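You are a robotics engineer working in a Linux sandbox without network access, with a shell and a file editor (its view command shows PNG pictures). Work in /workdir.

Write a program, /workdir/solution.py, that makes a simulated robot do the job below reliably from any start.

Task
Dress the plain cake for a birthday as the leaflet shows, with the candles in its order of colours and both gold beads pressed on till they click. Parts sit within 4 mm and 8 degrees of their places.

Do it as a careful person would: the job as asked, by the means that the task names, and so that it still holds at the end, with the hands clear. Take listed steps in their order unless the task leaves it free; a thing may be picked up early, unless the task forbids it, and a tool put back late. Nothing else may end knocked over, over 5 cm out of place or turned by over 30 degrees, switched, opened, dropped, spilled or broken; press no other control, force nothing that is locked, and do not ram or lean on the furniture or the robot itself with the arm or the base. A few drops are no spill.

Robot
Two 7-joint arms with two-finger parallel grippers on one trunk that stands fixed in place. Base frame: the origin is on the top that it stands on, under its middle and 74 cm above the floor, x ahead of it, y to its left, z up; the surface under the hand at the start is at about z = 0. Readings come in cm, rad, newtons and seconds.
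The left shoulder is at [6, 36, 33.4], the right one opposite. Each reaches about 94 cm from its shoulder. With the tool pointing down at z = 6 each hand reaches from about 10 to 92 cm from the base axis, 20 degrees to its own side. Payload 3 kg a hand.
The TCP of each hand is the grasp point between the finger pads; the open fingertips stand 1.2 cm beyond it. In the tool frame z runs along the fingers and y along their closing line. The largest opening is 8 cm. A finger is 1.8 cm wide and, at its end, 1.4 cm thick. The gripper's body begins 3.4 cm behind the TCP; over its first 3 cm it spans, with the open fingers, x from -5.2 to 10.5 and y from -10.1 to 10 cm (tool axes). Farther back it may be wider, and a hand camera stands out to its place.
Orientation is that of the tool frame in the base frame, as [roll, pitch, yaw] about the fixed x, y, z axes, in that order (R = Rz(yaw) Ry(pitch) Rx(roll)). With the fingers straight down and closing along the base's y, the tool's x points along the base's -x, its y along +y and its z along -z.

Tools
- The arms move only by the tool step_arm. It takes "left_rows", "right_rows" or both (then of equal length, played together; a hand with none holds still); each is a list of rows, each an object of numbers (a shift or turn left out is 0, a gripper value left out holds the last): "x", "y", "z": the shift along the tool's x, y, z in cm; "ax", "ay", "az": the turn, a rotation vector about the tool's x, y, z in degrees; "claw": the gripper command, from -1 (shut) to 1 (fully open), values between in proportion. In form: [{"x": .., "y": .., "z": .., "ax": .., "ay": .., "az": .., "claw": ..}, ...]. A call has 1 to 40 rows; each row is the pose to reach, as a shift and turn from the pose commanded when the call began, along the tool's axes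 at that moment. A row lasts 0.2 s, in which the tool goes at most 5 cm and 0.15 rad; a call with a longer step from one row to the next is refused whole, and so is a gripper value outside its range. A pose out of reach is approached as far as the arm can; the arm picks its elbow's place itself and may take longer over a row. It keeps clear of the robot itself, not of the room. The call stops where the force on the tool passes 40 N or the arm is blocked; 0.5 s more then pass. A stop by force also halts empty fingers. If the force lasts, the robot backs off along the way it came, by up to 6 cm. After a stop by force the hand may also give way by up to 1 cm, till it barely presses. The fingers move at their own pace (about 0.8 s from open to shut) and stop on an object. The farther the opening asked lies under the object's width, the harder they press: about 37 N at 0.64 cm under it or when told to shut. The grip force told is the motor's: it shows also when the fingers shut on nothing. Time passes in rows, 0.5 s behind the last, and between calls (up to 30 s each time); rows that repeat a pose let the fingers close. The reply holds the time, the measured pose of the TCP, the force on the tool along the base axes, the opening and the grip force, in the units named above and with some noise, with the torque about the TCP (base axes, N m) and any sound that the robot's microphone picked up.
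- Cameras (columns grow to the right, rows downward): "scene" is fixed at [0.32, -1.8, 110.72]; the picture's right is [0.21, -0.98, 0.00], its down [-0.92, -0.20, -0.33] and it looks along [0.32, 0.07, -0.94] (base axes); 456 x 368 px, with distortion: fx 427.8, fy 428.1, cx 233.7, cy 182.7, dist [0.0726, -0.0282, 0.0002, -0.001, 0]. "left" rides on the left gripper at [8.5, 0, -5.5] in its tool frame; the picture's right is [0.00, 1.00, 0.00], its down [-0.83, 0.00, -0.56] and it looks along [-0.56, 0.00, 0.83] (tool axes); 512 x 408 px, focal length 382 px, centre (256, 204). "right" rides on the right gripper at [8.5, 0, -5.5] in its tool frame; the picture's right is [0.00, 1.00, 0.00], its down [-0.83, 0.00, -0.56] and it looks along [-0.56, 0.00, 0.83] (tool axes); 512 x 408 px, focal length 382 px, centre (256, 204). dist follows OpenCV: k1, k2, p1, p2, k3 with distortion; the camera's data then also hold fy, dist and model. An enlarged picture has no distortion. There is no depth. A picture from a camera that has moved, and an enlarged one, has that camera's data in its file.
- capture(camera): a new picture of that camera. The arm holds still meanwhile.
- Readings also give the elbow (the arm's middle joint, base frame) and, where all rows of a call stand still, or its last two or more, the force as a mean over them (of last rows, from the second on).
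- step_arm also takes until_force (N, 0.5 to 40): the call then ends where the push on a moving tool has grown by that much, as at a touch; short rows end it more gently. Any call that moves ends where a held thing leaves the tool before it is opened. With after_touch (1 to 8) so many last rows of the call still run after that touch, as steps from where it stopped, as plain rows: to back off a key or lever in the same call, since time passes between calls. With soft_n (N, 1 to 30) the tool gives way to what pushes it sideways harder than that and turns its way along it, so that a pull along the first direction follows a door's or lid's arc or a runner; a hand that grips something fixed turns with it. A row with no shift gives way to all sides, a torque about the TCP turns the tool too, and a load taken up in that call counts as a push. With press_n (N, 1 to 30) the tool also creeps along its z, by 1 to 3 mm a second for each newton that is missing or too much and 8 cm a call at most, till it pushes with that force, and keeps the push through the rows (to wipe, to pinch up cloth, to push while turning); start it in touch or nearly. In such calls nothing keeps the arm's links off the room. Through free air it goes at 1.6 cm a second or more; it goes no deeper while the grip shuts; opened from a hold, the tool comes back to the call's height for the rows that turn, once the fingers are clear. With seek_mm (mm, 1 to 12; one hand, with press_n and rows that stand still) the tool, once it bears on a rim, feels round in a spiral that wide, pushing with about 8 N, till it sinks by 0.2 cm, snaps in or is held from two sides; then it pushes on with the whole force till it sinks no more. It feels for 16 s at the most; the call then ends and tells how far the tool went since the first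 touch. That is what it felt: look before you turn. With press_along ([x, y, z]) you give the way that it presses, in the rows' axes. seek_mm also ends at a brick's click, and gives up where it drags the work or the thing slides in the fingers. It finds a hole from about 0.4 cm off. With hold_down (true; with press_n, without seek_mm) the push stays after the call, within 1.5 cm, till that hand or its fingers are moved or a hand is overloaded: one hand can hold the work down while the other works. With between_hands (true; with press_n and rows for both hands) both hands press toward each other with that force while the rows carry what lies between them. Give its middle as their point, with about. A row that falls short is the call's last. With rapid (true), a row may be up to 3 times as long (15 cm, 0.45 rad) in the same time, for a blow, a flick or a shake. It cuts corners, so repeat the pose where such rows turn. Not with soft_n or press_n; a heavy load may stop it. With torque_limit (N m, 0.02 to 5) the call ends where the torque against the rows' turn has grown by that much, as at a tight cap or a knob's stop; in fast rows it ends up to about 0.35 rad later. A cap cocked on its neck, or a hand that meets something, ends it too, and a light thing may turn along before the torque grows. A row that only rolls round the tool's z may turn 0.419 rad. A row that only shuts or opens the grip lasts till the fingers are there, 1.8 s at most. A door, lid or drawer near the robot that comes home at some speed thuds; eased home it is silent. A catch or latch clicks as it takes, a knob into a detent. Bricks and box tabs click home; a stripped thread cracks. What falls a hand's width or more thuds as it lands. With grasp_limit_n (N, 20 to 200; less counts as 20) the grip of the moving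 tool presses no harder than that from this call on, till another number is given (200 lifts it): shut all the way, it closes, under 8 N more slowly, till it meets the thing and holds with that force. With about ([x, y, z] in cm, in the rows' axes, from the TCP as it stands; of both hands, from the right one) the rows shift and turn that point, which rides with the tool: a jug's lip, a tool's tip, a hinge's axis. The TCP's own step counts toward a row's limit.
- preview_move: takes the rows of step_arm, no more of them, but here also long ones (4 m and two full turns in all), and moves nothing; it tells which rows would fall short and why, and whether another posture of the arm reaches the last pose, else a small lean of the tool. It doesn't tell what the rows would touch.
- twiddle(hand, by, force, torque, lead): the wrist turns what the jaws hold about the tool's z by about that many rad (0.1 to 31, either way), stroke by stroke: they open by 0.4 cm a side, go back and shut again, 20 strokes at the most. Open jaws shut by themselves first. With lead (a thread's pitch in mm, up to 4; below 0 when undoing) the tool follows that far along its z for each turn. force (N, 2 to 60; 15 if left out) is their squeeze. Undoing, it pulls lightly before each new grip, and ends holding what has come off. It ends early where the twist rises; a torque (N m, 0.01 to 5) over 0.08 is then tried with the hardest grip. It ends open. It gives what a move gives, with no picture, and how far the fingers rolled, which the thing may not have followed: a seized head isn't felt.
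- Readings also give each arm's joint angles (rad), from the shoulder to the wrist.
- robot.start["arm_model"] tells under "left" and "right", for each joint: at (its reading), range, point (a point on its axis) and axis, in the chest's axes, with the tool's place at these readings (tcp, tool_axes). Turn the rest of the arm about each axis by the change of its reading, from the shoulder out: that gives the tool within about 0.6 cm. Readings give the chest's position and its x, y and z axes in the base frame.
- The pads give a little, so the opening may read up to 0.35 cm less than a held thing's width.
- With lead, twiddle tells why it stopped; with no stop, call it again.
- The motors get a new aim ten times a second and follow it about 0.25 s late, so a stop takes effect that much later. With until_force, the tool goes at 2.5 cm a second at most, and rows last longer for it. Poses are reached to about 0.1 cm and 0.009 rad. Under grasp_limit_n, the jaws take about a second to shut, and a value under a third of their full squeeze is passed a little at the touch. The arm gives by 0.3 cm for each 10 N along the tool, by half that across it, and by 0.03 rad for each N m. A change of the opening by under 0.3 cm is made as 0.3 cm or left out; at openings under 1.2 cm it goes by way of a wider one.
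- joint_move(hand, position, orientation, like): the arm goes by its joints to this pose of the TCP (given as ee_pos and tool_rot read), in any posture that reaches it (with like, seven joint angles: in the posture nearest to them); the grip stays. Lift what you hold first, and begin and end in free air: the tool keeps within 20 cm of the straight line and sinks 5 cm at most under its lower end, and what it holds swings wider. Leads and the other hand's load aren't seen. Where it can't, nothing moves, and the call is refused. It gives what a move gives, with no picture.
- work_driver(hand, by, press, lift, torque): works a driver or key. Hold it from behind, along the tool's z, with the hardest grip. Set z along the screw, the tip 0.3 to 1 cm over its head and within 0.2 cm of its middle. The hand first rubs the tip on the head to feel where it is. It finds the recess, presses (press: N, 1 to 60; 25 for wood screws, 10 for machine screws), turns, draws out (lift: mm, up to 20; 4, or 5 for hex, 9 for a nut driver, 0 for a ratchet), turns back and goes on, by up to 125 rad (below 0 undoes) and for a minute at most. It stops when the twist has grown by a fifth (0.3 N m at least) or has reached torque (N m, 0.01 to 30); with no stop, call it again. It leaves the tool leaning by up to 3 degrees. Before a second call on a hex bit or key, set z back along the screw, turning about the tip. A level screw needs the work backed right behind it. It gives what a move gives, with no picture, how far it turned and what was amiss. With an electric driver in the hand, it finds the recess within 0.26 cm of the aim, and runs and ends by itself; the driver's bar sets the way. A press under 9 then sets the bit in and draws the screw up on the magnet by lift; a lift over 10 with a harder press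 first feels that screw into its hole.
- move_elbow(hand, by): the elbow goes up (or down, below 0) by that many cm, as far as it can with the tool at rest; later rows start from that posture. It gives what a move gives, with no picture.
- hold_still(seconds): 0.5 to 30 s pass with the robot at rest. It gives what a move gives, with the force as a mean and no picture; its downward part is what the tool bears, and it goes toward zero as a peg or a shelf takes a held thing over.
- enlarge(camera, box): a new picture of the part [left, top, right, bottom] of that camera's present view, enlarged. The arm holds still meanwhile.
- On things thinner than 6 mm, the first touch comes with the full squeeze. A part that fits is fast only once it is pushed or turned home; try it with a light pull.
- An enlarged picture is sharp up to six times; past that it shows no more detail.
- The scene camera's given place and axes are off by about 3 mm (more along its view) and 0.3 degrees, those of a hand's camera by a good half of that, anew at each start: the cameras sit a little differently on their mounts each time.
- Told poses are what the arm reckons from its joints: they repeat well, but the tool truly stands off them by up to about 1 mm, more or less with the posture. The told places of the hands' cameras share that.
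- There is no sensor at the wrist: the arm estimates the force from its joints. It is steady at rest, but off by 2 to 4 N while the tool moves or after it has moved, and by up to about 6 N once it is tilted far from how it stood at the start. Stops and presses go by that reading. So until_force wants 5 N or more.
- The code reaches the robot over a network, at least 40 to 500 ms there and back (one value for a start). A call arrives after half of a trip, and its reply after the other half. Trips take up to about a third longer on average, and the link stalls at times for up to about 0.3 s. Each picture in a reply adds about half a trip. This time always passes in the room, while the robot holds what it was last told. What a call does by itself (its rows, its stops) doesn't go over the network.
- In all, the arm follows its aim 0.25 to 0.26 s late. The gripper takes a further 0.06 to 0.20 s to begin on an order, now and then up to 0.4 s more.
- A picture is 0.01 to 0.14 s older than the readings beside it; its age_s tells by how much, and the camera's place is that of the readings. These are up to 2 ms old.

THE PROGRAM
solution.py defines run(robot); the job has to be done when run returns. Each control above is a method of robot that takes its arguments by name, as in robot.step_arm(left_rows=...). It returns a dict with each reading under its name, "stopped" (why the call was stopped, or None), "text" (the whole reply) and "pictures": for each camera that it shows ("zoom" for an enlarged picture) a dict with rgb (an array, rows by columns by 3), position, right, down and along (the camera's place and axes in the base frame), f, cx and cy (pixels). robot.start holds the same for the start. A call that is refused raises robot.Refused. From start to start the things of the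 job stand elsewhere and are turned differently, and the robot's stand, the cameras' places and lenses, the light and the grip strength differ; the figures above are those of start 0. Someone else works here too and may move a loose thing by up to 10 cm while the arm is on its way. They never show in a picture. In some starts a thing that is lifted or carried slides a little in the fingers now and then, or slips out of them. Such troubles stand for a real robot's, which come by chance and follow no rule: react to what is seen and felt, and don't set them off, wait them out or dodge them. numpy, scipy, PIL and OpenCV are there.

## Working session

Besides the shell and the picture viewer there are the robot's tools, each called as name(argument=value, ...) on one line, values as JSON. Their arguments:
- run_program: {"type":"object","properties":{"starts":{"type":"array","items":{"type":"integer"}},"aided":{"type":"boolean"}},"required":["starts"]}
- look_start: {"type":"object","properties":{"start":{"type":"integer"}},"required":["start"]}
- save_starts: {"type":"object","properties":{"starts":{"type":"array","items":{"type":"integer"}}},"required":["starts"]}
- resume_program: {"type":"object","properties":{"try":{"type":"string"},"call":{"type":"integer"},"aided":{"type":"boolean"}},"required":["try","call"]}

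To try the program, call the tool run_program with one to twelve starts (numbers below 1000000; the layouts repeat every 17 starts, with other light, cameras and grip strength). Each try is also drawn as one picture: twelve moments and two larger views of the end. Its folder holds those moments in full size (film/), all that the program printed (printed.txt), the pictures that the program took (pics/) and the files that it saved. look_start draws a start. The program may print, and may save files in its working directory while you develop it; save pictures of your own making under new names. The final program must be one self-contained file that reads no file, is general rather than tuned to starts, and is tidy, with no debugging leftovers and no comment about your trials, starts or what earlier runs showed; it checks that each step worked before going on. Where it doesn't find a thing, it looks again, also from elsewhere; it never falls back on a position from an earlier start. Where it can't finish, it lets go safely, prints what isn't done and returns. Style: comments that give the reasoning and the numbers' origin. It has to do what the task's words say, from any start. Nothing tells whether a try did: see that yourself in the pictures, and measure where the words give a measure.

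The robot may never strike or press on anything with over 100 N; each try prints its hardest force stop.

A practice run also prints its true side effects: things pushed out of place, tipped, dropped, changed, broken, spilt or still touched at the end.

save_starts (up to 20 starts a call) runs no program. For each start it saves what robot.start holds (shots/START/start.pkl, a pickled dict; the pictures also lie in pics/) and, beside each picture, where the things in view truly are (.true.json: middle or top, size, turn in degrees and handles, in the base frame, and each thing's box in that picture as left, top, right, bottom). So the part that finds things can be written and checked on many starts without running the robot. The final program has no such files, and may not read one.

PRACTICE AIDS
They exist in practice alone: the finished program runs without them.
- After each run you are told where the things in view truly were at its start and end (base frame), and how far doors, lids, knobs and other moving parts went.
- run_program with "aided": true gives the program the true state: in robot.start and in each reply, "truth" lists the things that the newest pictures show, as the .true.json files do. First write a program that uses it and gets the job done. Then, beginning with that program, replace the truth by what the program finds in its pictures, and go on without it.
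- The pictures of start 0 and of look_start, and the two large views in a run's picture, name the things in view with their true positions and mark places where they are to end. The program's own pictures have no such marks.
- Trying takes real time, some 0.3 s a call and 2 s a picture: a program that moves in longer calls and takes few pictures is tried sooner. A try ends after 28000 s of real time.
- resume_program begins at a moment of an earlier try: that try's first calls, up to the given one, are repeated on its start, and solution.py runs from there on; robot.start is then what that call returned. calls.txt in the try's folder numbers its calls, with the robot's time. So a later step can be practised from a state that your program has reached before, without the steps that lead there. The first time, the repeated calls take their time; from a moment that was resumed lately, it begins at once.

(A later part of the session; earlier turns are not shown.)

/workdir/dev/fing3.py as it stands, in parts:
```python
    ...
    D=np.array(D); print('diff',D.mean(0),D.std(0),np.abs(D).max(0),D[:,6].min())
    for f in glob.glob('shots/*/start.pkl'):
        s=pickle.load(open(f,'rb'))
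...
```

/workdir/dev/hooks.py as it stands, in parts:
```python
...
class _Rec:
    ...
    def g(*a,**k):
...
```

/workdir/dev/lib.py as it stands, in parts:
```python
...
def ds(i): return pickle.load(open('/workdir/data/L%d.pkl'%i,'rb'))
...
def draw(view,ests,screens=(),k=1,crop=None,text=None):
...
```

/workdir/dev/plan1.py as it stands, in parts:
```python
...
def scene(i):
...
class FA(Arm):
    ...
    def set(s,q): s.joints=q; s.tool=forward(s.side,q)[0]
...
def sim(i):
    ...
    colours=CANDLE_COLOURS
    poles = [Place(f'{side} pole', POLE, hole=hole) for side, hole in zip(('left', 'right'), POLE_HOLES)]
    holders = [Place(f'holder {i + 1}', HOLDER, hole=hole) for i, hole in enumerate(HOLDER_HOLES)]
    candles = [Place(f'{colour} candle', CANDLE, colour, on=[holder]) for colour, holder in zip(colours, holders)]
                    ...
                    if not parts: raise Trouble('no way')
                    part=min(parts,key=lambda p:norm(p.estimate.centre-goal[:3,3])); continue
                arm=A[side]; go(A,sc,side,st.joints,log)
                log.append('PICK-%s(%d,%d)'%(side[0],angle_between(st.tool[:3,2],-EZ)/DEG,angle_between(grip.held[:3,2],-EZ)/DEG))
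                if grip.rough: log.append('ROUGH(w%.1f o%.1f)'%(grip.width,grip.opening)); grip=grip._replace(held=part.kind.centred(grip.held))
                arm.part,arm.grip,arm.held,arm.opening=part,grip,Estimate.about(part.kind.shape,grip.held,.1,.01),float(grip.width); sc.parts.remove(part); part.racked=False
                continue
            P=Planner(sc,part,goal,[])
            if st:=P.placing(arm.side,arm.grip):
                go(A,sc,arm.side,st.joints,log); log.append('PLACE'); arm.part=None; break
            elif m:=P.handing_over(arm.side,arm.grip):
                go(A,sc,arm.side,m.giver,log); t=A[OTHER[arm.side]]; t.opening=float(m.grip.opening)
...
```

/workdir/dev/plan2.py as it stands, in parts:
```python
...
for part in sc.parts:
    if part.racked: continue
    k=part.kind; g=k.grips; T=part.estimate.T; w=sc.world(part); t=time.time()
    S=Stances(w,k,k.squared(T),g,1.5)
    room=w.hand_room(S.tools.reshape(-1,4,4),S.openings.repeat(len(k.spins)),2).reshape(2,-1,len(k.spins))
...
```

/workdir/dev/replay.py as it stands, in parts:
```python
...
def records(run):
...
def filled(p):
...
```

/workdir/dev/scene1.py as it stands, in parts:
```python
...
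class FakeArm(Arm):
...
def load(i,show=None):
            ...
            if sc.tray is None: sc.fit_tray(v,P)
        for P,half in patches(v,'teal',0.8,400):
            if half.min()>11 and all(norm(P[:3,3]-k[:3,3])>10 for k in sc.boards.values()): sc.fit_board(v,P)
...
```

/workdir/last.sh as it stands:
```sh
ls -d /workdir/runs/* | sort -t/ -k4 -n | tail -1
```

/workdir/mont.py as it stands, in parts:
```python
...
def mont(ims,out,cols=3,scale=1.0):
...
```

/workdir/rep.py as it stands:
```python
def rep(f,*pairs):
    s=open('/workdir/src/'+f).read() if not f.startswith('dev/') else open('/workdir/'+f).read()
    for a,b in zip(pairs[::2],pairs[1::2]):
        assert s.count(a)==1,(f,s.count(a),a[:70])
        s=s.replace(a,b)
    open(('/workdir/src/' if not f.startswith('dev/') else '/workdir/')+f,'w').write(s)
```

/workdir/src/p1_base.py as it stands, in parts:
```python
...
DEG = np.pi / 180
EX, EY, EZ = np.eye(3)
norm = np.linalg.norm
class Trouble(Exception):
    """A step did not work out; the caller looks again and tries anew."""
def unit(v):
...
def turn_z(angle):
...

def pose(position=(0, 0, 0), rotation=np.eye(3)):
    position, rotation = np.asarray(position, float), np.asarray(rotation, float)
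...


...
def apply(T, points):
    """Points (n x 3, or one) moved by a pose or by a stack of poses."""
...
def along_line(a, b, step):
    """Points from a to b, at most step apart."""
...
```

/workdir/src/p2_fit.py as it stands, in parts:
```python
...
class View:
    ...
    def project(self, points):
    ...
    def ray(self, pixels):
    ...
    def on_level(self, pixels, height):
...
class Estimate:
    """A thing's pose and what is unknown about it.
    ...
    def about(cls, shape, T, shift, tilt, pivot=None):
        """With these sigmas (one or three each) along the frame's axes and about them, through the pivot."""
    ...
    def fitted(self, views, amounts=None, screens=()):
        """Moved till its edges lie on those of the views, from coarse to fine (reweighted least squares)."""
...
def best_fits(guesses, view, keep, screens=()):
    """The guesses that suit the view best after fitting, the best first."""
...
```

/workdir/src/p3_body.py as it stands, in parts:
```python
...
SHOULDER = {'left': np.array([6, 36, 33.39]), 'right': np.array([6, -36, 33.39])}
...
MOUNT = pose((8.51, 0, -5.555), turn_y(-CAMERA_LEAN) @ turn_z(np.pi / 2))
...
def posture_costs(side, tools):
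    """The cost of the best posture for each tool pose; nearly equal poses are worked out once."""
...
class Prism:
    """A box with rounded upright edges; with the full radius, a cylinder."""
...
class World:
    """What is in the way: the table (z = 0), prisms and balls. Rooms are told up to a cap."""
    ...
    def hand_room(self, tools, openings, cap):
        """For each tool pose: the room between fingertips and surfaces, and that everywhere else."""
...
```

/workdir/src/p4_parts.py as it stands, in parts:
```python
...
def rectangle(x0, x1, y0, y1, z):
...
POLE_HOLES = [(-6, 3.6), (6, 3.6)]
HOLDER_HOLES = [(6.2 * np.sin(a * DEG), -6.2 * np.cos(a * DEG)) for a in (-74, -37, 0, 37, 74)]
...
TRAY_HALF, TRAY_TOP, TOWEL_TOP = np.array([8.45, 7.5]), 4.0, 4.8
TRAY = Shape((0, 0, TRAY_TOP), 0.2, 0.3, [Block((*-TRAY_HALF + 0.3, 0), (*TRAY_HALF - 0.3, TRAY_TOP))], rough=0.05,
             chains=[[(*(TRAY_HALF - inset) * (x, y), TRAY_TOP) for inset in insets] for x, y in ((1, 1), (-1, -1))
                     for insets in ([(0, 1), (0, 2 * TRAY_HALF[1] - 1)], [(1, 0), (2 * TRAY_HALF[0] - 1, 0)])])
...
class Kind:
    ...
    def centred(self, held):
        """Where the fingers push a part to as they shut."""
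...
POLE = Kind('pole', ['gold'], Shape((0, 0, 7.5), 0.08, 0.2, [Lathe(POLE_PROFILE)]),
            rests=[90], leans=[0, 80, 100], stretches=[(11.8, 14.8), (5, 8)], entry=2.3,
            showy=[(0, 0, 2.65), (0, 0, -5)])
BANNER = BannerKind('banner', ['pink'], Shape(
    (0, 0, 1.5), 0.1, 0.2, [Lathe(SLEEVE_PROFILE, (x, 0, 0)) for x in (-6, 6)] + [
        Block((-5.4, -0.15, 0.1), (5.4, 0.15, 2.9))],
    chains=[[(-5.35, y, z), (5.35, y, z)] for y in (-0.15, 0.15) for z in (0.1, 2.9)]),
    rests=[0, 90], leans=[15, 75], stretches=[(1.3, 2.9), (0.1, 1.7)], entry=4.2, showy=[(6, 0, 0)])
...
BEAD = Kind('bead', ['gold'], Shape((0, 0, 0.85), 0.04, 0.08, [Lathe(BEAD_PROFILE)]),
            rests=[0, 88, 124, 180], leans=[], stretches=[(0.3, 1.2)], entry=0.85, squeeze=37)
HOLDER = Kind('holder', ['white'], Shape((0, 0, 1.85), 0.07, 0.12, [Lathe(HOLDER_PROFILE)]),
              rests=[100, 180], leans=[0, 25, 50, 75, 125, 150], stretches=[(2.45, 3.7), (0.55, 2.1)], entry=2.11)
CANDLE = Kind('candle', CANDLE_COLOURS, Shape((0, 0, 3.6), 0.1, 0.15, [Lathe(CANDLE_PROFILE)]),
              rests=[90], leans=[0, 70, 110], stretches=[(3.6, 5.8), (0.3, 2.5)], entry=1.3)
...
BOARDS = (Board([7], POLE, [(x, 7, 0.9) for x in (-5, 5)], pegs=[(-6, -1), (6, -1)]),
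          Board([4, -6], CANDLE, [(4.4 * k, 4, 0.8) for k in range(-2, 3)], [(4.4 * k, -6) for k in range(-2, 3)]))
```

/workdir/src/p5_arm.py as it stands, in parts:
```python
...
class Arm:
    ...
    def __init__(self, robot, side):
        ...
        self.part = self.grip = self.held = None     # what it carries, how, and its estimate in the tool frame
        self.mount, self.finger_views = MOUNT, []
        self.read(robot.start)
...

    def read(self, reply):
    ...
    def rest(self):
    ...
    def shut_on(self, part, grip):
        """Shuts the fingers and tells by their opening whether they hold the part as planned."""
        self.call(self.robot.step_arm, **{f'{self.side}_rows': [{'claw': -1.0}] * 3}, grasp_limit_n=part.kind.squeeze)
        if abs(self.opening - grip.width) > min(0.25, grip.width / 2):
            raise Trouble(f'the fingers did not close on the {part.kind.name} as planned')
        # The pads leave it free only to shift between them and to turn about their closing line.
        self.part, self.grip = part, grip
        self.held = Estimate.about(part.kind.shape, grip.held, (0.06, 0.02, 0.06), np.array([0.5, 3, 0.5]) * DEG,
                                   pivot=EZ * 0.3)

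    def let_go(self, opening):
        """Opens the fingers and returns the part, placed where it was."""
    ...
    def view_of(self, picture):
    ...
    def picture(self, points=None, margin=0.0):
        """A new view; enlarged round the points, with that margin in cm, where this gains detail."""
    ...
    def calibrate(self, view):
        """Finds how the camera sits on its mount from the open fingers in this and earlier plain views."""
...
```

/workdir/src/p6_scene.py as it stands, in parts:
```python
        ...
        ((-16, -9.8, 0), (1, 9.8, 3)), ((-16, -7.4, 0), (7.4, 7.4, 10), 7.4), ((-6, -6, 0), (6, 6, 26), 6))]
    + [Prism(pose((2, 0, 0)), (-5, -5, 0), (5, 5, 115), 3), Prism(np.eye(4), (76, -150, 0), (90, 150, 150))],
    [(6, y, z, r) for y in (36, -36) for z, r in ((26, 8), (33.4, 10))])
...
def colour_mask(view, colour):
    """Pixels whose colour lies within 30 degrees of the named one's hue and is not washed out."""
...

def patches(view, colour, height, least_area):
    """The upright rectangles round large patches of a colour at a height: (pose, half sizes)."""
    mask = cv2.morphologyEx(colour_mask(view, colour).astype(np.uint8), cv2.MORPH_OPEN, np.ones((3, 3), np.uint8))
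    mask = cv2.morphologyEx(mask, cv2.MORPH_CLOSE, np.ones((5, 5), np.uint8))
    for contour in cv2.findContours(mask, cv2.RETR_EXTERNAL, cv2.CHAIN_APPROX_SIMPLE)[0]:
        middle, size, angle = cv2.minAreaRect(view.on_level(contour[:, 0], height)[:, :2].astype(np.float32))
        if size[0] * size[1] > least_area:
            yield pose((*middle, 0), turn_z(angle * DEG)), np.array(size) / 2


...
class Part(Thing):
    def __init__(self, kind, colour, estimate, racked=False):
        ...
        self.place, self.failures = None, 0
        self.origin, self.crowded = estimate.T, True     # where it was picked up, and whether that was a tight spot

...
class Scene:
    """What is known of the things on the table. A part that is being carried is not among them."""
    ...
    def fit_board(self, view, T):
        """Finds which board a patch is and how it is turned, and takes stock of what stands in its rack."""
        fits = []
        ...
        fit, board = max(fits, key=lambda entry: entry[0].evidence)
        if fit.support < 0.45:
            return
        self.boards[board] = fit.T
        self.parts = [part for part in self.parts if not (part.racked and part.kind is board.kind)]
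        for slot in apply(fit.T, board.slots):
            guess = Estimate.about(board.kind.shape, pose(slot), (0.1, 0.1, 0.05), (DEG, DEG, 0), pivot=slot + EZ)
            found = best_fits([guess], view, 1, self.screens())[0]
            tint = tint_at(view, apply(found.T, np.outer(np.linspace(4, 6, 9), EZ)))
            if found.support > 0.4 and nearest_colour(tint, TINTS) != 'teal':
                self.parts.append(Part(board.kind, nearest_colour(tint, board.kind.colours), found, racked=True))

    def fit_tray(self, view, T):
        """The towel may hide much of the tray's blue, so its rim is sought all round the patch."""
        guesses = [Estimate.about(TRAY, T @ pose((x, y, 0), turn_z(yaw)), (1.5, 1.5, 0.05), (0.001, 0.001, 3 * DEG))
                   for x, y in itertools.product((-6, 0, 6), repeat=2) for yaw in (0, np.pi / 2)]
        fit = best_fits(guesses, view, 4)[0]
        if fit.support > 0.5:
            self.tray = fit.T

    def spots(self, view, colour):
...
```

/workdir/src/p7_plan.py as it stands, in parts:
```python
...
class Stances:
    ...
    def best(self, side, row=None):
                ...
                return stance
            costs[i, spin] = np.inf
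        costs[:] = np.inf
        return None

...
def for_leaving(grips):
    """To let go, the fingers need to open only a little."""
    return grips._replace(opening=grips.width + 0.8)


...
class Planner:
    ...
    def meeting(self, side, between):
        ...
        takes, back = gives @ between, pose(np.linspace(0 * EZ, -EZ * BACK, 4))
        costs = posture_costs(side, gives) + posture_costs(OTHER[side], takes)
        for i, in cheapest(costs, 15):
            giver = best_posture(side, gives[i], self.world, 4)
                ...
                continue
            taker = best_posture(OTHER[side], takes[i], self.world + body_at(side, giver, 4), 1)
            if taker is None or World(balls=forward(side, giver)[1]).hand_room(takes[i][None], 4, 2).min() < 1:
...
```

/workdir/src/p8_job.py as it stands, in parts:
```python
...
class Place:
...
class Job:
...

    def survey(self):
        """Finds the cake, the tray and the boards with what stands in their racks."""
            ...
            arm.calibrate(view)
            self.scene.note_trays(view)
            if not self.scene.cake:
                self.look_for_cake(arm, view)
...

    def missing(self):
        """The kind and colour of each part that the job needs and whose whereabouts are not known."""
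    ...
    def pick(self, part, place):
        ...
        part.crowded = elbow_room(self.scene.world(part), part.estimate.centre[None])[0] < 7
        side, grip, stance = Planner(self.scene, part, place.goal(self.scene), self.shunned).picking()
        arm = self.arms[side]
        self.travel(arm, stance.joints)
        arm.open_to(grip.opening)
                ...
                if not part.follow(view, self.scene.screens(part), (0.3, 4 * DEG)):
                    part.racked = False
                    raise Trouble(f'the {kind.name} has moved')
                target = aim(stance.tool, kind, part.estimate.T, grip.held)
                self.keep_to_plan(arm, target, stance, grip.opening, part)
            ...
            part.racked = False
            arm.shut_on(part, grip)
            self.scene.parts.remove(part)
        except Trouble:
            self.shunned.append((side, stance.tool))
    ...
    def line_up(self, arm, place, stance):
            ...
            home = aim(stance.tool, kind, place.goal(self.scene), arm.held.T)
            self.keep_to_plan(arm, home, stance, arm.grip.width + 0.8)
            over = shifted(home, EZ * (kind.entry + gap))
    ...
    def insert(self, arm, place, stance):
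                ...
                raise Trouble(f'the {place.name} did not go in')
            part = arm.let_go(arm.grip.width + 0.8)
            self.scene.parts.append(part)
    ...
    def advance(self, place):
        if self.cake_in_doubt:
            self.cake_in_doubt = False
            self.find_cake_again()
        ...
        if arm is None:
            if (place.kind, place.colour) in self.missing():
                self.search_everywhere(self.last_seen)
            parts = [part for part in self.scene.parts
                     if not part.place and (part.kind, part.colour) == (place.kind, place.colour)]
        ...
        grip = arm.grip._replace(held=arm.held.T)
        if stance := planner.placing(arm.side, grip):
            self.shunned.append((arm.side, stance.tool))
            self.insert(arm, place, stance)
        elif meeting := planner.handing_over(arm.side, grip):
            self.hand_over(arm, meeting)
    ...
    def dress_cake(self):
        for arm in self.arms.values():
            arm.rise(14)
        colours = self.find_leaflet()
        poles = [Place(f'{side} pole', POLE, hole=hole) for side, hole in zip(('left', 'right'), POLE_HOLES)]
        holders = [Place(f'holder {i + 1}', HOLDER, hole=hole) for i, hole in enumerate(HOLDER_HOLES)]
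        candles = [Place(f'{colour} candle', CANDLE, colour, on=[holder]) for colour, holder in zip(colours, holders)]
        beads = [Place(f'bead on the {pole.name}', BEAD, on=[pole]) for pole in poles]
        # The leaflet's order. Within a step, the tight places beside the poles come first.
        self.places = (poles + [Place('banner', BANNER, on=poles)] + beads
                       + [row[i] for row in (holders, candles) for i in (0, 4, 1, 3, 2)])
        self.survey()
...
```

```bash
cd /workdir; R=$(./last.sh); cat $R/log.txt | cut -c1-200; cat > /tmp/a.py <<'E'
import sys; sys.path.insert(0,'/workdir/dev')
from scene1 import *
import replay
rec=replay.records('last'); P=[replay.filled(p) for n,a,r in rec[1:] if not isinstance(r,str) for p in r['pictures'].values()]
A=FakeArm(); ims=[]
for p in P:
    v=A.view_of(p); im=cv2.resize(v.rgb[:,:,::-1].copy(),None,fx=1.4,fy=1.4,interpolation=cv2.INTER_CUBIC)
    for z,c in ((0,(0,0,255)),(20,(0,255,0)),(40,(255,0,0))):
        R=rectangle(-3,7,-5,5,z)
        for q in v.project(np.vstack([along_line(a,b,1) for a,b in zip(R,R[1:])])): cv2.circle(im,tuple((q*1.4).astype(int)),1,c,-1)
    ims.append(im)
mont(ims,'v/a.png',2)
E
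python3 /tmp/a.py
```

```text
   6    16    1 go_look -> left [30.2 -5.1 37.8] p6 y165
   9    19    1 go_look -> left [22.3 13.9 36.4] p11 y-165
  12    22    1 go_look -> left [29.6 14.9 40.4] p41 y-150
  15    26    1 go_look -> left [ 20.4 -18.4  36.4] p11 y150
  19    32    1 END
```

View /workdir/v/a.png

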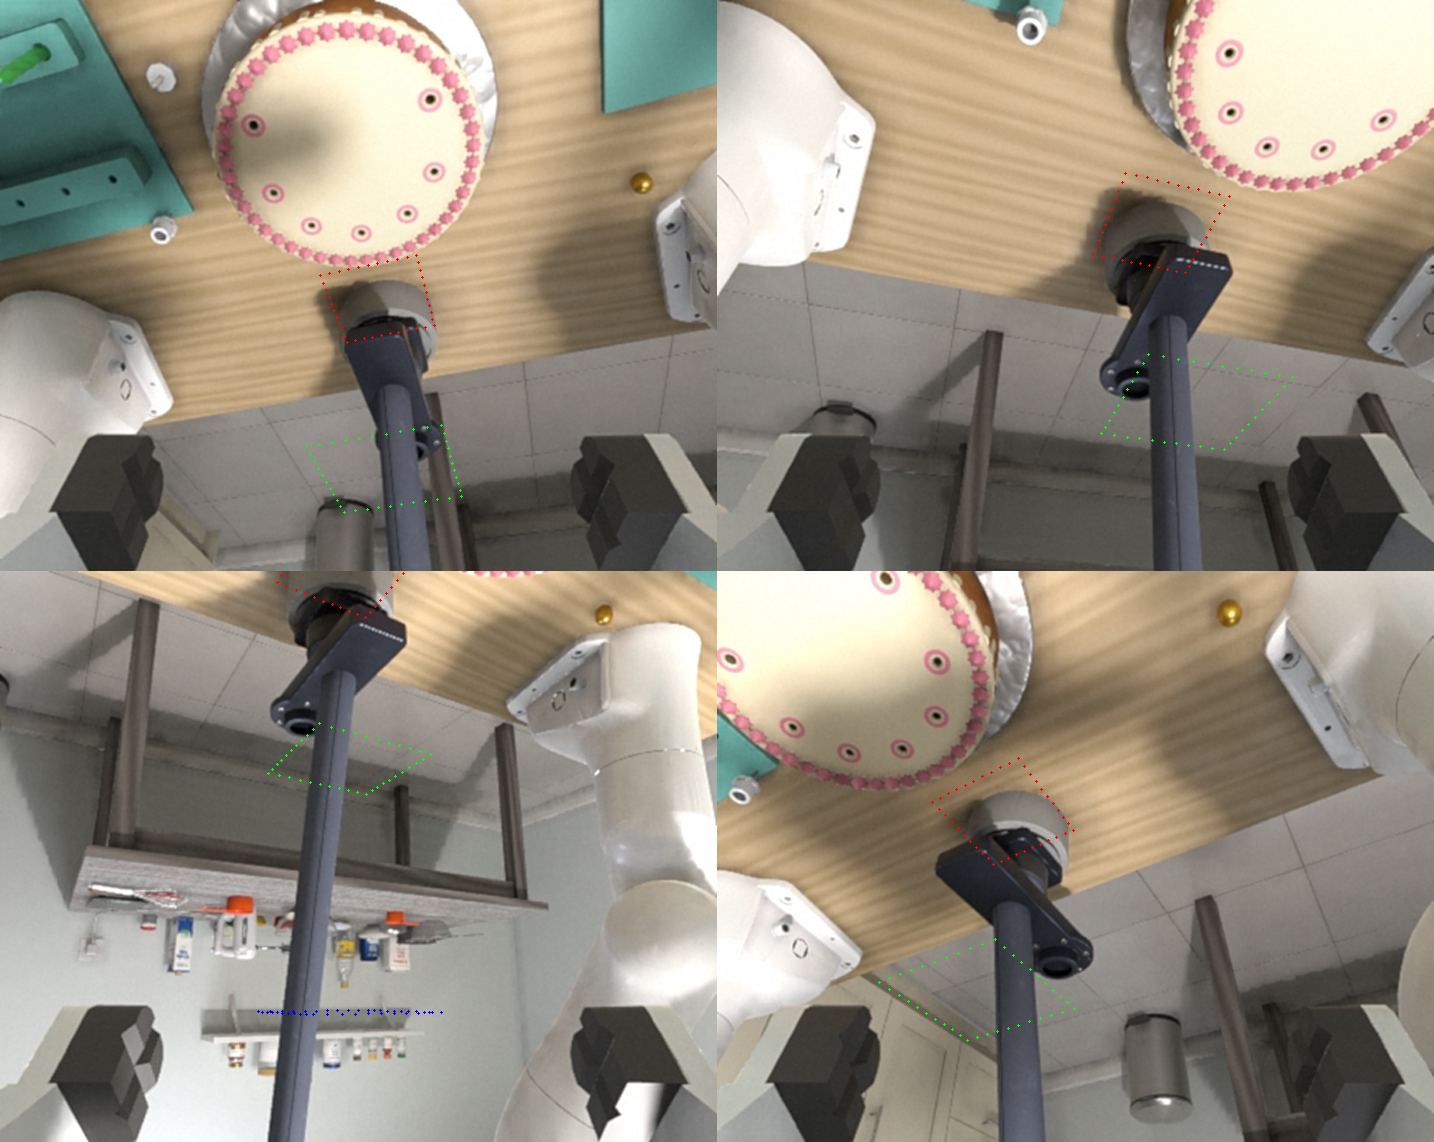

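```bash
cd /workdir; cat > /tmp/a.py <<'E'
import sys; sys.path.insert(0,'/workdir/dev')
from scene1 import *
import replay
rec=replay.records('last'); P=[replay.filled(p) for n,a,r in rec[1:] if not isinstance(r,str) for p in r['pictures'].values()]
A=FakeArm(); V=[A.view_of(p) for p in P]; O=[(0,0),(717,0),(0,571),(717,571)]
def tri(*obs):
    M=0;b=0
    for k,p in obs:
        d=unit(V[k].ray((np.array(p)-O[k])/1.4)); Q=np.eye(3)-np.outer(d,d); M=M+Q; b=b+Q@V[k].eye
    return np.linalg.solve(M,b)
print(tri((0,(347,332)),(1,(1177,256)),(2,(360,613)),(3,(940,858))))
print(tri((0,(404,325)),(1,(1230,260)),(2,(405,630)),(3,(966,845))))
print(tri((0,(394,392)),(1,(1167,325)),(2,(337,680)),(3,(1011,912))))
print(tri((1,(1135,380)),(2,(300,722)),(3,(1057,962))))
for k,p in ((2,(290,1140)),(3,(1021,1140)),(1,(1177,570))):
    d=V[k].ray((np.array(p)-O[k])/1.4); t=-V[k].eye[:2]@d[:2]/(d[:2]@d[:2]); print(V[k].eye+t*d, 36/1.4/382*t)
print(V[0].on_level(np.array([(385,281),(340,310),(430,305)])/1.4,0))
E
python3 /tmp/a.py
```

```text
[7.261 1.734 9.611]
[ 7.992 -2.327 10.355]
[-0.24  -0.322 10.557]
[-8.137 -0.113 11.061]
[-1.208  2.788 48.906] 2.6044903799117014
[-1.424 -2.018 29.054] 2.2677244343947898
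[-0.659  1.419 29.797] 2.155144673489203
[[ 4.605 -1.188  0.   ]
 [ 1.949  4.409  0.   ]
 [ 0.12  -5.066  0.   ]]
```

```bash
cd /workdir; python3 - <<'E'
import pickle,glob,numpy as np
P=np.array([list(pickle.load(open(f,'rb'))['pictures']['scene']['position']) for f in glob.glob('shots/*/start.pkl')]); print(P.min(0),P.max(0))
from rep import rep
rep('p6_scene.py',"""    + [Prism(pose((2, 0, 0)), (-5, -5, 0), (5, 5, 115), 3), Prism(np.eye(4), (76, -150, 0), (90, 150, 150))],""",
"""    + [Prism(np.eye(4), *box) for box in (((-5.5, -5.5, 0), (5.5, 5.5, 9), 5.5), ((-11, -3, 7), (8.4, 3, 11.5)),
                                          ((-3, -3, 0), (3, 3, 115), 3), ((76, -150, 0), (90, 150, 150)))],""")
E
rm -f /tmp/route*; (timeout 570 python3 dev/plan1.py 0 5 > /tmp/o1 2>&1 &  timeout 570 python3 dev/plan1.py 4 1 >/tmp/o2 2>&1; wait); cat /tmp/o1 /tmp/o2 | tail -40
```

```text
[-34.43 -87.04  33.9 ] [ 11.34  93.83 137.73]
0 bead on the right pole t179c PICK-r(0,179) LAY t179 PICK-r(39,139) r2 LAY t123 r2 r3 r4 PICK-l(24,99) r3 PLACE 12.5s
0 holder 2 t99c PICK-l(16,95) ROUGH(w3.8 o4.6) r2 LAY t99 p4 r3 r3 PICK-l(0,99) r3 r1 HAND(20) PLACE 4.9s
5 holder 1 t100c r2 PICK-l(5,103) ROUGH(w2.3 o4.9) r3 LAY t100 p3 r2 p2 r2 r3 PICK-l(9,99) r2 r1 HAND(30) !!FAIL the left arm has no free way 15.2s
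4 holder 2 t97c r2 NOWAY[29. 29.  2.] t100c r3 PICK-r(1,98) ROUGH(w2.4 o3.7) r2 LAY t100 PICK-r(9,109) r3 r1 HAND(10) r2 PLACE 19.5s
4 holder 3 t0c r3 PICK-l(15,15) ROUGH(w2.0 o2.8) LAY t0 PICK-l(11,11) ROUGH(w1.6 o2.7) LAY t0 r2 r2 PICK-l(11,11) ROUGH(w1.6 o2.8) LAY t0 r2 r2 PICK-l(11,10) ROUGH(w1.6 o2.8) LAY t0 r2 r2 PICK-l(11,10) ROUGH(w1.6 o2.7) LAY t0 r2 r2 PICK-l(11,11) ROUGH(w1.6 o2.7) LAY !!FAIL loop 119.6s
1 holder 2 t99c r2 PICK-l(17,109) ROUGH(w2.3 o3.8) r2 LAY t99 p2 r3 r2 PICK-l(0,99) r3 r1 HAND(20) PLACE 4.7s
1 holder 3 t1c r3 NOWAY[33. 32.  2.] !!FAIL no way 9.3s
```

```bash
cd /workdir; python3 - <<'E'
import pickle,glob,numpy as np,cv2
from mont import mont
S=sorted((int(f.split('/')[1])%17,int(f.split('/')[1]),pickle.load(open(f,'rb'))['pictures']['scene']) for f in glob.glob('shots/*/start.pkl'))
for l in range(17): print(l,[np.round(p['position']).astype(int).tolist() for k,s,p in S if k==l])
mont([p['rgb'][:,:,::-1].copy() for k,s,p in S if s<17],'v/a.png',6,.55)
E
```

```text
0 [[0, -2, 111], [7, 81, 74], [9, 6, 111], [8, -2, 111]]
1 [[7, 13, 108], [1, 7, 108], [5, -86, 66], [-1, -9, 109]]
2 [[5, 0, 109], [4, 3, 108], [-8, 7, 106], [9, 9, 111]]
3 [[4, 12, 102], [0, 13, 104], [10, 6, 107], [9, 69, 81]]
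4 [[7, -72, 70], [3, -87, 34], [0, -13, 107]]
5 [[8, -12, 108], [6, 9, 106], [5, 78, 50]]
6 [[-6, -4, 108], [4, 77, 73], [7, 76, 76]]
7 [[7, 79, 76], [10, 8, 109], [-10, 72, 73]]
8 [[0, -5, 108], [-2, -3, 105], [9, -9, 110]]
9 [[-5, 0, 106], [2, 6, 110], [2, -14, 108]]
10 [[2, -10, 105], [2, -3, 107], [5, -3, 106]]
11 [[-10, 0, 89], [2, 14, 103], [-2, 83, 54]]
12 [[3, 74, 63], [6, 1, 107], [9, -3, 107]]
13 [[-10, 0, 89], [5, 14, 104], [11, -69, 70]]
14 [[4, 82, 56], [0, 19, 108], [4, 15, 110]]
15 [[6, 5, 107], [7, -1, 106], [7, 19, 106], [-6, 68, 82]]
16 [[-13, -7, 138], [-7, 76, 73], [7, -4, 109], [-34, 94, 90]]
```

```bash
cd /workdir; python3 dev/route1.py; cat > dev/dbg.py <<'E'
from plan1 import *
import collections
def tracer(fn,*a):
    C=collections.Counter(); names=set(fn)
    def tr(fr,ev,arg):
        if fr.f_code.co_name not in names: return None
        def loc(fr,ev,arg):
            if ev=='line':
                t=open(fr.f_code.co_filename).read().split('\n')
                if t[fr.f_lineno-1].strip().startswith(('return','continue')): C[t[fr.f_lineno-2].strip()[:70]]+=1
            return loc
        return loc
    sys.settrace(tr); r=a[0](*a[1:]); sys.settrace(None)
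    print(dict(C)); return r
def report(S):
    room=S.world.hand_room(S.tools.reshape(-1,4,4),S.openings.repeat(S.tools.shape[1]),2)
    print('tips',(room[0]>.12).sum(),'rest',(room[1]>.12).sum(),'free',(room.min(0)>.12).sum(),{s:int(np.isfinite(c).sum()) for s,c in S.costs.items()})
    for s in SHOULDER: print(s,tracer(['checked'],S.best,s) is not None)
def seat(sc,kinds):
    poles = [Place(f'{side} pole', POLE, hole=hole) for side, hole in zip(('left', 'right'), POLE_HOLES)]
    holders = [Place(f'holder {i + 1}', HOLDER, hole=hole) for i, hole in enumerate(HOLDER_HOLES)]
    L=poles+[Place('banner', BANNER, on=poles)]+[Place('b', BEAD, on=[pole]) for pole in poles]+[holders[i] for i in (0,4,1,3,2)]
    sc.parts=[p for p in sc.parts if p.kind in (HOLDER,CANDLE)]
    for pl in L[:kinds]:
        pl.part=Part(pl.kind,pl.colour,Estimate.about(pl.kind.shape,pl.goal(sc),.1,.01)); pl.part.place=pl; sc.parts.append(pl.part)
    return L[kinds]
E
cat > /tmp/a.py <<'E'
import sys; sys.path.insert(0,'/workdir/dev')
from dbg import *
sc=scene(4); pl=seat(sc,9); part=[p for p in sc.parts if p.kind is HOLDER][0]
P=Planner(sc,part,pl.goal(sc),[]); g=HOLDER.grips; report(P.at_goal(g,np.isfinite(sight_costs(HOLDER,g.held))))
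sc=scene(1); pl=seat(sc,9); part=min(sc.parts,key=lambda p:norm(p.estimate.centre-(33,32,2)))
report(Stances(sc.world(part),HOLDER,sc.grounded(part),g,1.5))
E
python3 /tmp/a.py
```

```text
left [ 1.144  0.463  0.319  1.748 -1.243  2.442 -2.078] [32.269 -5.776 40.69 ] [0.533 0.825 0.187] hand [4.922 5.   ] balls [5.0, 5.0, 5.0, 4.6, 5.0, 5.0, 1.2, 3.2, 3.5, 5.0]
left [-0.45  -0.625 -0.068  2.443 -0.107  1.666 -0.19 ] [30.  52.2 40. ] [-0.327 -0.101 -0.94 ] hand [5. 5.] balls [5.0, 5.0, 5.0, 5.0, 5.0, 5.0, 5.0, 5.0, 5.0, 5.0]
tips 4104 rest 58 free 58 {'left': 58, 'right': 56}
{'if not top or min(room[:top].min(), own_room[:top].min()) < 0.1:': 17, 'return Stance(tool, self.rise, away[top], joints)': 23, 'if low is None:': 17}
left False
{'if not top or min(room[:top].min(), own_room[:top].min()) < 0.1:': 4, 'return Stance(tool, self.rise, away[top], joints)': 4, 'if low is None:': 4, 'if joints is not None and world.ball_room(forward(side, joints)[1], 3)': 1}
right True
tips 0 rest 118 free 0 {'left': 0, 'right': 0}
{}
left False
{}
right False
```

```bash
cd /workdir; cat > /tmp/a.py <<'E'
import sys; sys.path.insert(0,'/workdir/dev')
from dbg import *
from scene1 import FakeArm
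sc=scene(4); pl=seat(sc,9); part=[p for p in sc.parts if p.kind is HOLDER][0]
P=Planner(sc,part,pl.goal(sc),[]); g=HOLDER.grips; S=P.at_goal(g)
i=np.flatnonzero((g.held[:,2,2]<-.999)&(g.width>1))[0]; print(pl.goal(sc)[:3,3],S.tools[i,0][:3,3])
print(np.round(P.world.hand_room(S.tools[i],S.openings[i],2)[1],1))
print(np.round(World(P.world.prisms).hand_room(S.tools[i],S.openings[i],2)[1],1))
ims=[]
for i in (1,9):
    data,seen=ds(i); A=FakeArm(); 
    for v in [A.view_of(d['pic']) for d in data if d['tag']=='survey'][::-1]:
        for T,half in patches(v,'blue',4,30):
            sc=Scene(); sc.fit_tray(v,T); print(i,v.eye,T[:2,3],half,sc.tray is not None and sc.tray[:2,3])
            if sc.tray is not None: ims.append(draw(v,Estimate.about(TRAY,sc.tray,1,1),k=2,crop=400))
            ims.append(cv2.cvtColor(colour_mask(v,'blue').astype(np.uint8)*255,cv2.COLOR_GRAY2BGR))
mont(ims[:4],'v/a.png',4,.7)
E
python3 /tmp/a.py
```

```text
[15.708 -1.348  5.442] [15.778 -0.752  9.717]
[-0.8 -0.6 -0.6 -0.6 -0.1 -0.2 -0.   0.1  0.1  0.2  0.2  0.1 -0.  -0.2 -0.1 -0.6 -0.6 -0.6 -0.8 -0.6 -0.6 -0.6 -0.6 -0.6 -1.  -0.6 -0.6 -0.6 -0.6
 -0.6 -1.  -0.6 -0.6 -0.6 -0.6 -0.6]
[1.3 1.3 1.3 1.1 1.3 1.5 2.  2.  1.2 1.1 1.  1.8 2.  1.5 1.3 1.2 1.3 1.3 1.3 1.3 1.3 1.3 1.7 2.  2.  2.  2.  2.  2.  2.  2.  2.  1.4 1.3 1.3 1.3]
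1 [36.02  1.95 55.  ] [35.743 34.538] [8.435 1.744] [35.77  40.172]
1 [37.94 32.03 55.08] [35.571 42.447] [8.439 7.571] [35.553 42.449]
9 [37.99 31.97 55.06] [31.151 63.487] [2.906 8.683] False
9 [37.99 31.97 55.06] [29.943 52.363] [4.54  9.177] False
```

```bash
cd /workdir; python3 - <<'E'
from rep import rep
rep('p7_plan.py',"""        costs = posture_costs(side, gives) + posture_costs(OTHER[side], takes)
""","""        # Each hand should come from its own side, so that the arms don't cross.
        crossing = np.sign(SHOULDER[side][1]) * (gives[:, 1, 2] - takes[:, 1, 2])
        costs = posture_costs(side, gives) + posture_costs(OTHER[side], takes) + 2 * crossing
""","self.world + body_at(side, giver, 4), 1)","self.world + body_at(side, giver, 4), 2.5)",
"""            costs[i, spin] = np.inf
        costs[:] = np.inf""","""            # Poses turned much the same way are likely to fail as well, so others are tried before them.
            tools = self.tools if row is None else self.tools[row:row + 1]
            costs += 0.3 * (norm(tools[..., :3, :3] - tools[i, spin, :3, :3], axis=(-2, -1)) < 0.3)
            costs[i, spin] = np.inf
        costs[:] = np.inf""",
"grips.width + 0.8","grips.width + 0.7")
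rep('p8_job.py',"""        # The leaflet's order. Within a step, the tight places beside the poles come first.""","""        # The leaflet's order. The arc is filled from its middle, where neighbours would be most in the fingers' way.""",
"(0, 4, 1, 3, 2)","(2, 1, 3, 0, 4)",
"self.keep_to_plan(arm, home, stance, arm.grip.width + 0.8)","self.keep_to_plan(arm, home, stance, for_leaving(arm.grip).opening)",
"part = arm.let_go(arm.grip.width + 0.8)","part = arm.let_go(for_leaving(arm.grip).opening)")
rep('dev/plan1.py',"(0, 4, 1, 3, 2)","(2, 1, 3, 0, 4)")
rep('dev/dbg.py',"(0,4,1,3,2)","(2, 1, 3, 0, 4)")
rep('p6_scene.py','''def patches(view, colour, height, least_area):
    """The upright rectangles round large patches of a colour at a height: (pose, half sizes)."""
    mask = cv2.morphologyEx(colour_mask(view, colour).astype(np.uint8), cv2.MORPH_OPEN, np.ones((3, 3), np.uint8))
    mask = cv2.morphologyEx(mask, cv2.MORPH_CLOSE, np.ones((5, 5), np.uint8))
    for contour in cv2.findContours(mask, cv2.RETR_EXTERNAL, cv2.CHAIN_APPROX_SIMPLE)[0]:
        middle, size, angle = cv2.minAreaRect(view.on_level(contour[:, 0], height)[:, :2].astype(np.float32))
        if size[0] * size[1] > least_area:
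            yield pose((*middle, 0), turn_z(angle * DEG)), np.array(size) / 2
''','''def patches(view, colour, height, gap):
    """The rectangles round large patches of a colour at a height, bridging gaps of so many cm: (pose, half sizes)."""
    mask = cv2.morphologyEx(colour_mask(view, colour).astype(np.uint8), cv2.MORPH_OPEN, np.ones((2, 2), np.uint8))
    count, labels = cv2.connectedComponents(cv2.dilate(mask, None, iterations=int(gap * view.f / view.eye[2] / 2)))
    found = []
    for label in range(1, count):
        points = view.on_level(np.argwhere((labels == label) & (mask > 0))[:, ::-1], height)
        middle, size, angle = cv2.minAreaRect(points[:, :2].astype(np.float32))
        if max(size) > 12 and len(points) > 300:
            found.append((pose((*middle, 0), turn_z(angle * DEG)), np.array(size) / 2))
    return sorted(found, key=lambda patch: -patch[1].prod())
''')
rep('dev/scene1.py',"patches(v,'blue',4,30):\n            if sc.tray is None:","patches(v,'blue',4,3):\n            if sc.tray is None and half.min()>4:","'teal',0.8,400","'teal',0.8,1")
E
(python3 dev/scene1.py 0 1 2 3 4 5 6 7 8 > /tmp/o1 2>&1 &  python3 dev/scene1.py 9 10 11 12 13 14 15 16 >/tmp/o2 2>&1; wait); cat /tmp/o1 /tmp/o2 | sed 's/leaf.*boards//' | cut -d';' -f1 | tr '\n' ';'
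rm -f /tmp/route*; (timeout 2000 python3 dev/plan1.py 0 1 2 3 4 5 6 7 8 > /tmp/o1 2>&1 &  timeout 2000 python3 dev/plan1.py 9 10 11 12 13 14 15 16 >/tmp/o2 2>&1; wait)  > /dev/null 2>&1 &
```

```text
0  [-83, -90] trays [35.5 57.6] parts ggypbrg;1  [-90, -85] trays [35.6 42.7] parts ypbrggg;2  [-90, -88] trays [35.5 52.7] parts ypbrggg;3  [-93, -90] trays [35.5 61. ] parts ggypbrg;4  [-90, -88] trays [30.5 51.7] parts ypbrggg;5  [-89, -89] trays [35.5 53.1] parts ypbrggg;6  [-89, -94] trays [35.6 52.6] parts ypbrggg;7  [-92, -89] trays [35.4 61.3] parts ggypbr;8  [-90, -89] trays [35.6 52.7] parts ypbrggg;9  [-94, -90] trays [30.8 57.5] parts ggypbrg;10  [-90, -97] trays [30.5 52.5] parts ypbrggg;11  [-90, -90] trays [30.5 57.4] parts ggypbrg;12  [-84, -91] trays [35.5 52.6] parts pbrggg;13  [-86, -101] trays [35.6 52.8] parts ypbrggg;14  [-90, -91] trays [35.5 52.7] parts rpbrggg;15  [-90, -89] trays [35.5 62.8] parts ggypbr;16  [-96, -90] trays [35.5 61.1] parts ggypbrg;
```

```bash
cd /workdir; python3 - <<'E'
from rep import rep
rep('p6_scene.py','''        """The towel may hide much of the tray's blue, so its rim is sought all round the patch."""
        guesses = [Estimate.about(TRAY, T @ pose((x, y, 0), turn_z(yaw)), (1.5, 1.5, 0.05), (0.001, 0.001, 3 * DEG))
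                   for x, y in itertools.product((-6, 0, 6), repeat=2) for yaw in (0, np.pi / 2)]
        fit = best_fits(guesses, view, 4)[0]
        if fit.support > 0.5:
            self.tray = fit.T
''','''        guesses = [Estimate.about(TRAY, T @ pose(rotation=turn_z(yaw)), (0.3, 0.3, 0.05), (0.001, 0.001, 2 * DEG))
                   for yaw in (0, np.pi / 2)]
        self.tray = best_fits(guesses, view, 2)[0].T
''',
'''        """Finds which board a patch is and how it is turned, and takes stock of what stands in its rack."""''','''        """Finds which board a patch is and how it is turned. Returns that board, or None."""''',
'''        if fit.support < 0.45:
            return
        self.boards[board] = fit.T
        self.parts =''','''        if fit.support < 0.45:
            return None
        self.boards[board] = fit.T
        return board

    def take_stock(self, view, board):
        """Notes what stands in a board's rack."""
        fit = Estimate.about(board.shape, self.boards[board], (0.15, 0.15, 0.05), (0.001, 0.001, DEG)).fitted([view])
        self.boards[board] = fit.T
        self.parts =''',
"        self.origin, self.crowded = estimate.T, True     # where it was picked up, and whether that was a tight spot","        self.origin, self.crowded = estimate.T, True     # where it was picked up, and whether that was a tight spot")
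rep('p5_arm.py','''        if abs(self.opening - grip.width) > min(0.25, grip.width / 2):
            raise Trouble(f'the fingers did not close on the {part.kind.name} as planned')
        # The pads leave it free only to shift between them and to turn about their closing line.
        self.part, self.grip = part, grip
''','''        if grip.rough:
            grip = grip._replace(held=part.kind.centred(grip.held), width=max(self.opening, 0.5))
        if abs(self.opening - grip.width) > min(0.25, grip.width / 2):
            raise Trouble(f'the fingers did not close on the {part.kind.name} as planned')
        # The pads leave it free only to shift between them and to turn about their closing line.
        self.part, self.grip, self.setbacks = part, grip, 0
''',"        self.mount, self.finger_views = MOUNT, []","        self.setbacks = 0                            # steps that have failed in this grip\n        self.mount, self.finger_views = MOUNT, []")
s=open('src/p8_job.py').read()
a=s.index('    def survey(self):'); b=s.index('    def missing(self):')
s=s[:a]+'''    def find_board(self, near):
        arm = self.go_look(near, 50, (0, 10, 20))
        for T, half in patches(arm.picture(), 'teal', 0.8, 1):
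            if half.min() > 11 and norm(T[:2, 3] - near[:2]) < 20:
                if board := self.scene.fit_board(arm.picture([T[:3, 3]], 16), T):
                    # What stands in a rack shows best from the side.
                    slots, T = apply(self.scene.boards[board], board.slots) + EZ * 5, self.scene.boards[board]
                    arm = self.go_look(slots.mean(0), 38, (30, 20, 40, 10), np.arctan2(-T[1, 1], -T[0, 1]))
                    return self.scene.take_stock(arm.picture(slots, 7), board)

    def find_tray(self, near):
        arm = self.go_look(near, 45, (0, 10, 20))
        for T, half in patches(arm.picture(), 'blue', TRAY_TOP, 3)[:1]:
            self.scene.fit_tray(arm.picture([T[:3, 3] + EZ * TRAY_TOP], 11), T)

    def survey(self):
        """Finds the cake, the tray and the boards with what stands in their racks."""
        for count, place in enumerate(self.OUTLOOKS):
            if count >= 3 and self.scene.cake and len(self.scene.boards) == len(BOARDS):
                return
            arm = self.go_look(place, 55, (0, 10, 20))
            view = arm.picture()
            arm.calibrate(view)
            if not self.scene.cake:
                self.look_for_cake(arm, view)
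            for T, half in patches(view, 'teal', 0.8, 1):
                if half.min() > 5 and all(norm(T[:3, 3] - known[:3, 3]) > 16 for known in self.scene.boards.values()):
                    self.find_board(T[:3, 3])
            for T, half in patches(view, 'blue', TRAY_TOP, 3)[:1] if self.scene.tray is None else ():
                self.find_tray(T[:3, 3])
        if not self.scene.cake:
            raise Trouble('the cake cannot be found')

'''+s[b:]
open('src/p8_job.py','w').write(s)
rep('p8_job.py',"            self.scene.note_trays(view)\n","",
"""        side, grip, stance = Planner(self.scene, part, place.goal(self.scene), self.shunned).picking()
        arm = self.arms[side]
""","""        planner = Planner(self.scene, part, place.goal(self.scene), self.shunned)
        plan = planner.picking() or planner.rough_picking()
        if not plan:
            raise Trouble(f'there is no way to take the {kind.name}')
        side, grip, stance = plan
        arm = self.arms[side]
""",
"""                    part.racked = False
                    raise Trouble(f'the {kind.name} has moved')""","""                    if part.racked:
                        self.lose(part, part.estimate.centre)
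                    raise Trouble(f'the {kind.name} has moved')""",
"""            part.racked = False
            arm.shut_on(part, grip)
            self.scene.parts.remove(part)""","""            arm.shut_on(part, grip)
            part.racked = False
            self.scene.parts.remove(part)""",
"""            if (place.kind, place.colour) in self.missing():
                self.search_everywhere(self.last_seen)
""","""            for board, T in list(self.scene.boards.items()):
                if board.kind is place.kind and (place.kind, place.colour) in self.missing():
                    self.find_board(T[:3, 3])
            if (place.kind, place.colour) in self.missing():
                self.search_everywhere(self.last_seen)
""",
"""        if stance := planner.placing(arm.side, grip):
            self.shunned.append((arm.side, stance.tool))
            self.insert(arm, place, stance)
        elif meeting := planner.handing_over(arm.side, grip):""","""        arm.setbacks += 1
        if arm.setbacks <= 3 and (stance := planner.placing(arm.side, grip)):
            self.shunned.append((arm.side, stance.tool))
            self.insert(arm, place, stance)
        elif arm.setbacks <= 3 and (meeting := planner.handing_over(arm.side, grip)):""",
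"""        if self.cake_in_doubt:
""","""        for arm in self.arms.values():
            if arm.part:
                arm.rest()
                self.check_load(arm)
        if self.cake_in_doubt:
""")
E
cat /tmp/o1 /tmp/o2
```

```text
0 bead on the right pole t179c PICK-r(0,179) LAY t179 PICK-r(39,139) r2 LAY t123 r2 r3 r4 PICK-l(24,99) r3 PLACE 13.6s
0 holder 4 t98c PICK-l(16,95) ROUGH(w3.8 o4.6) r2 LAY t98 p4 r3 r2 PICK-l(1,99) r2 r1 HAND(20) PLACE 5.1s
10 banner t0 PICK-r(44,44) ROUGH(w1.5 o2.8) r2 LAY t0 PICK-r(0,0) r2 PLACE 3.2s
```

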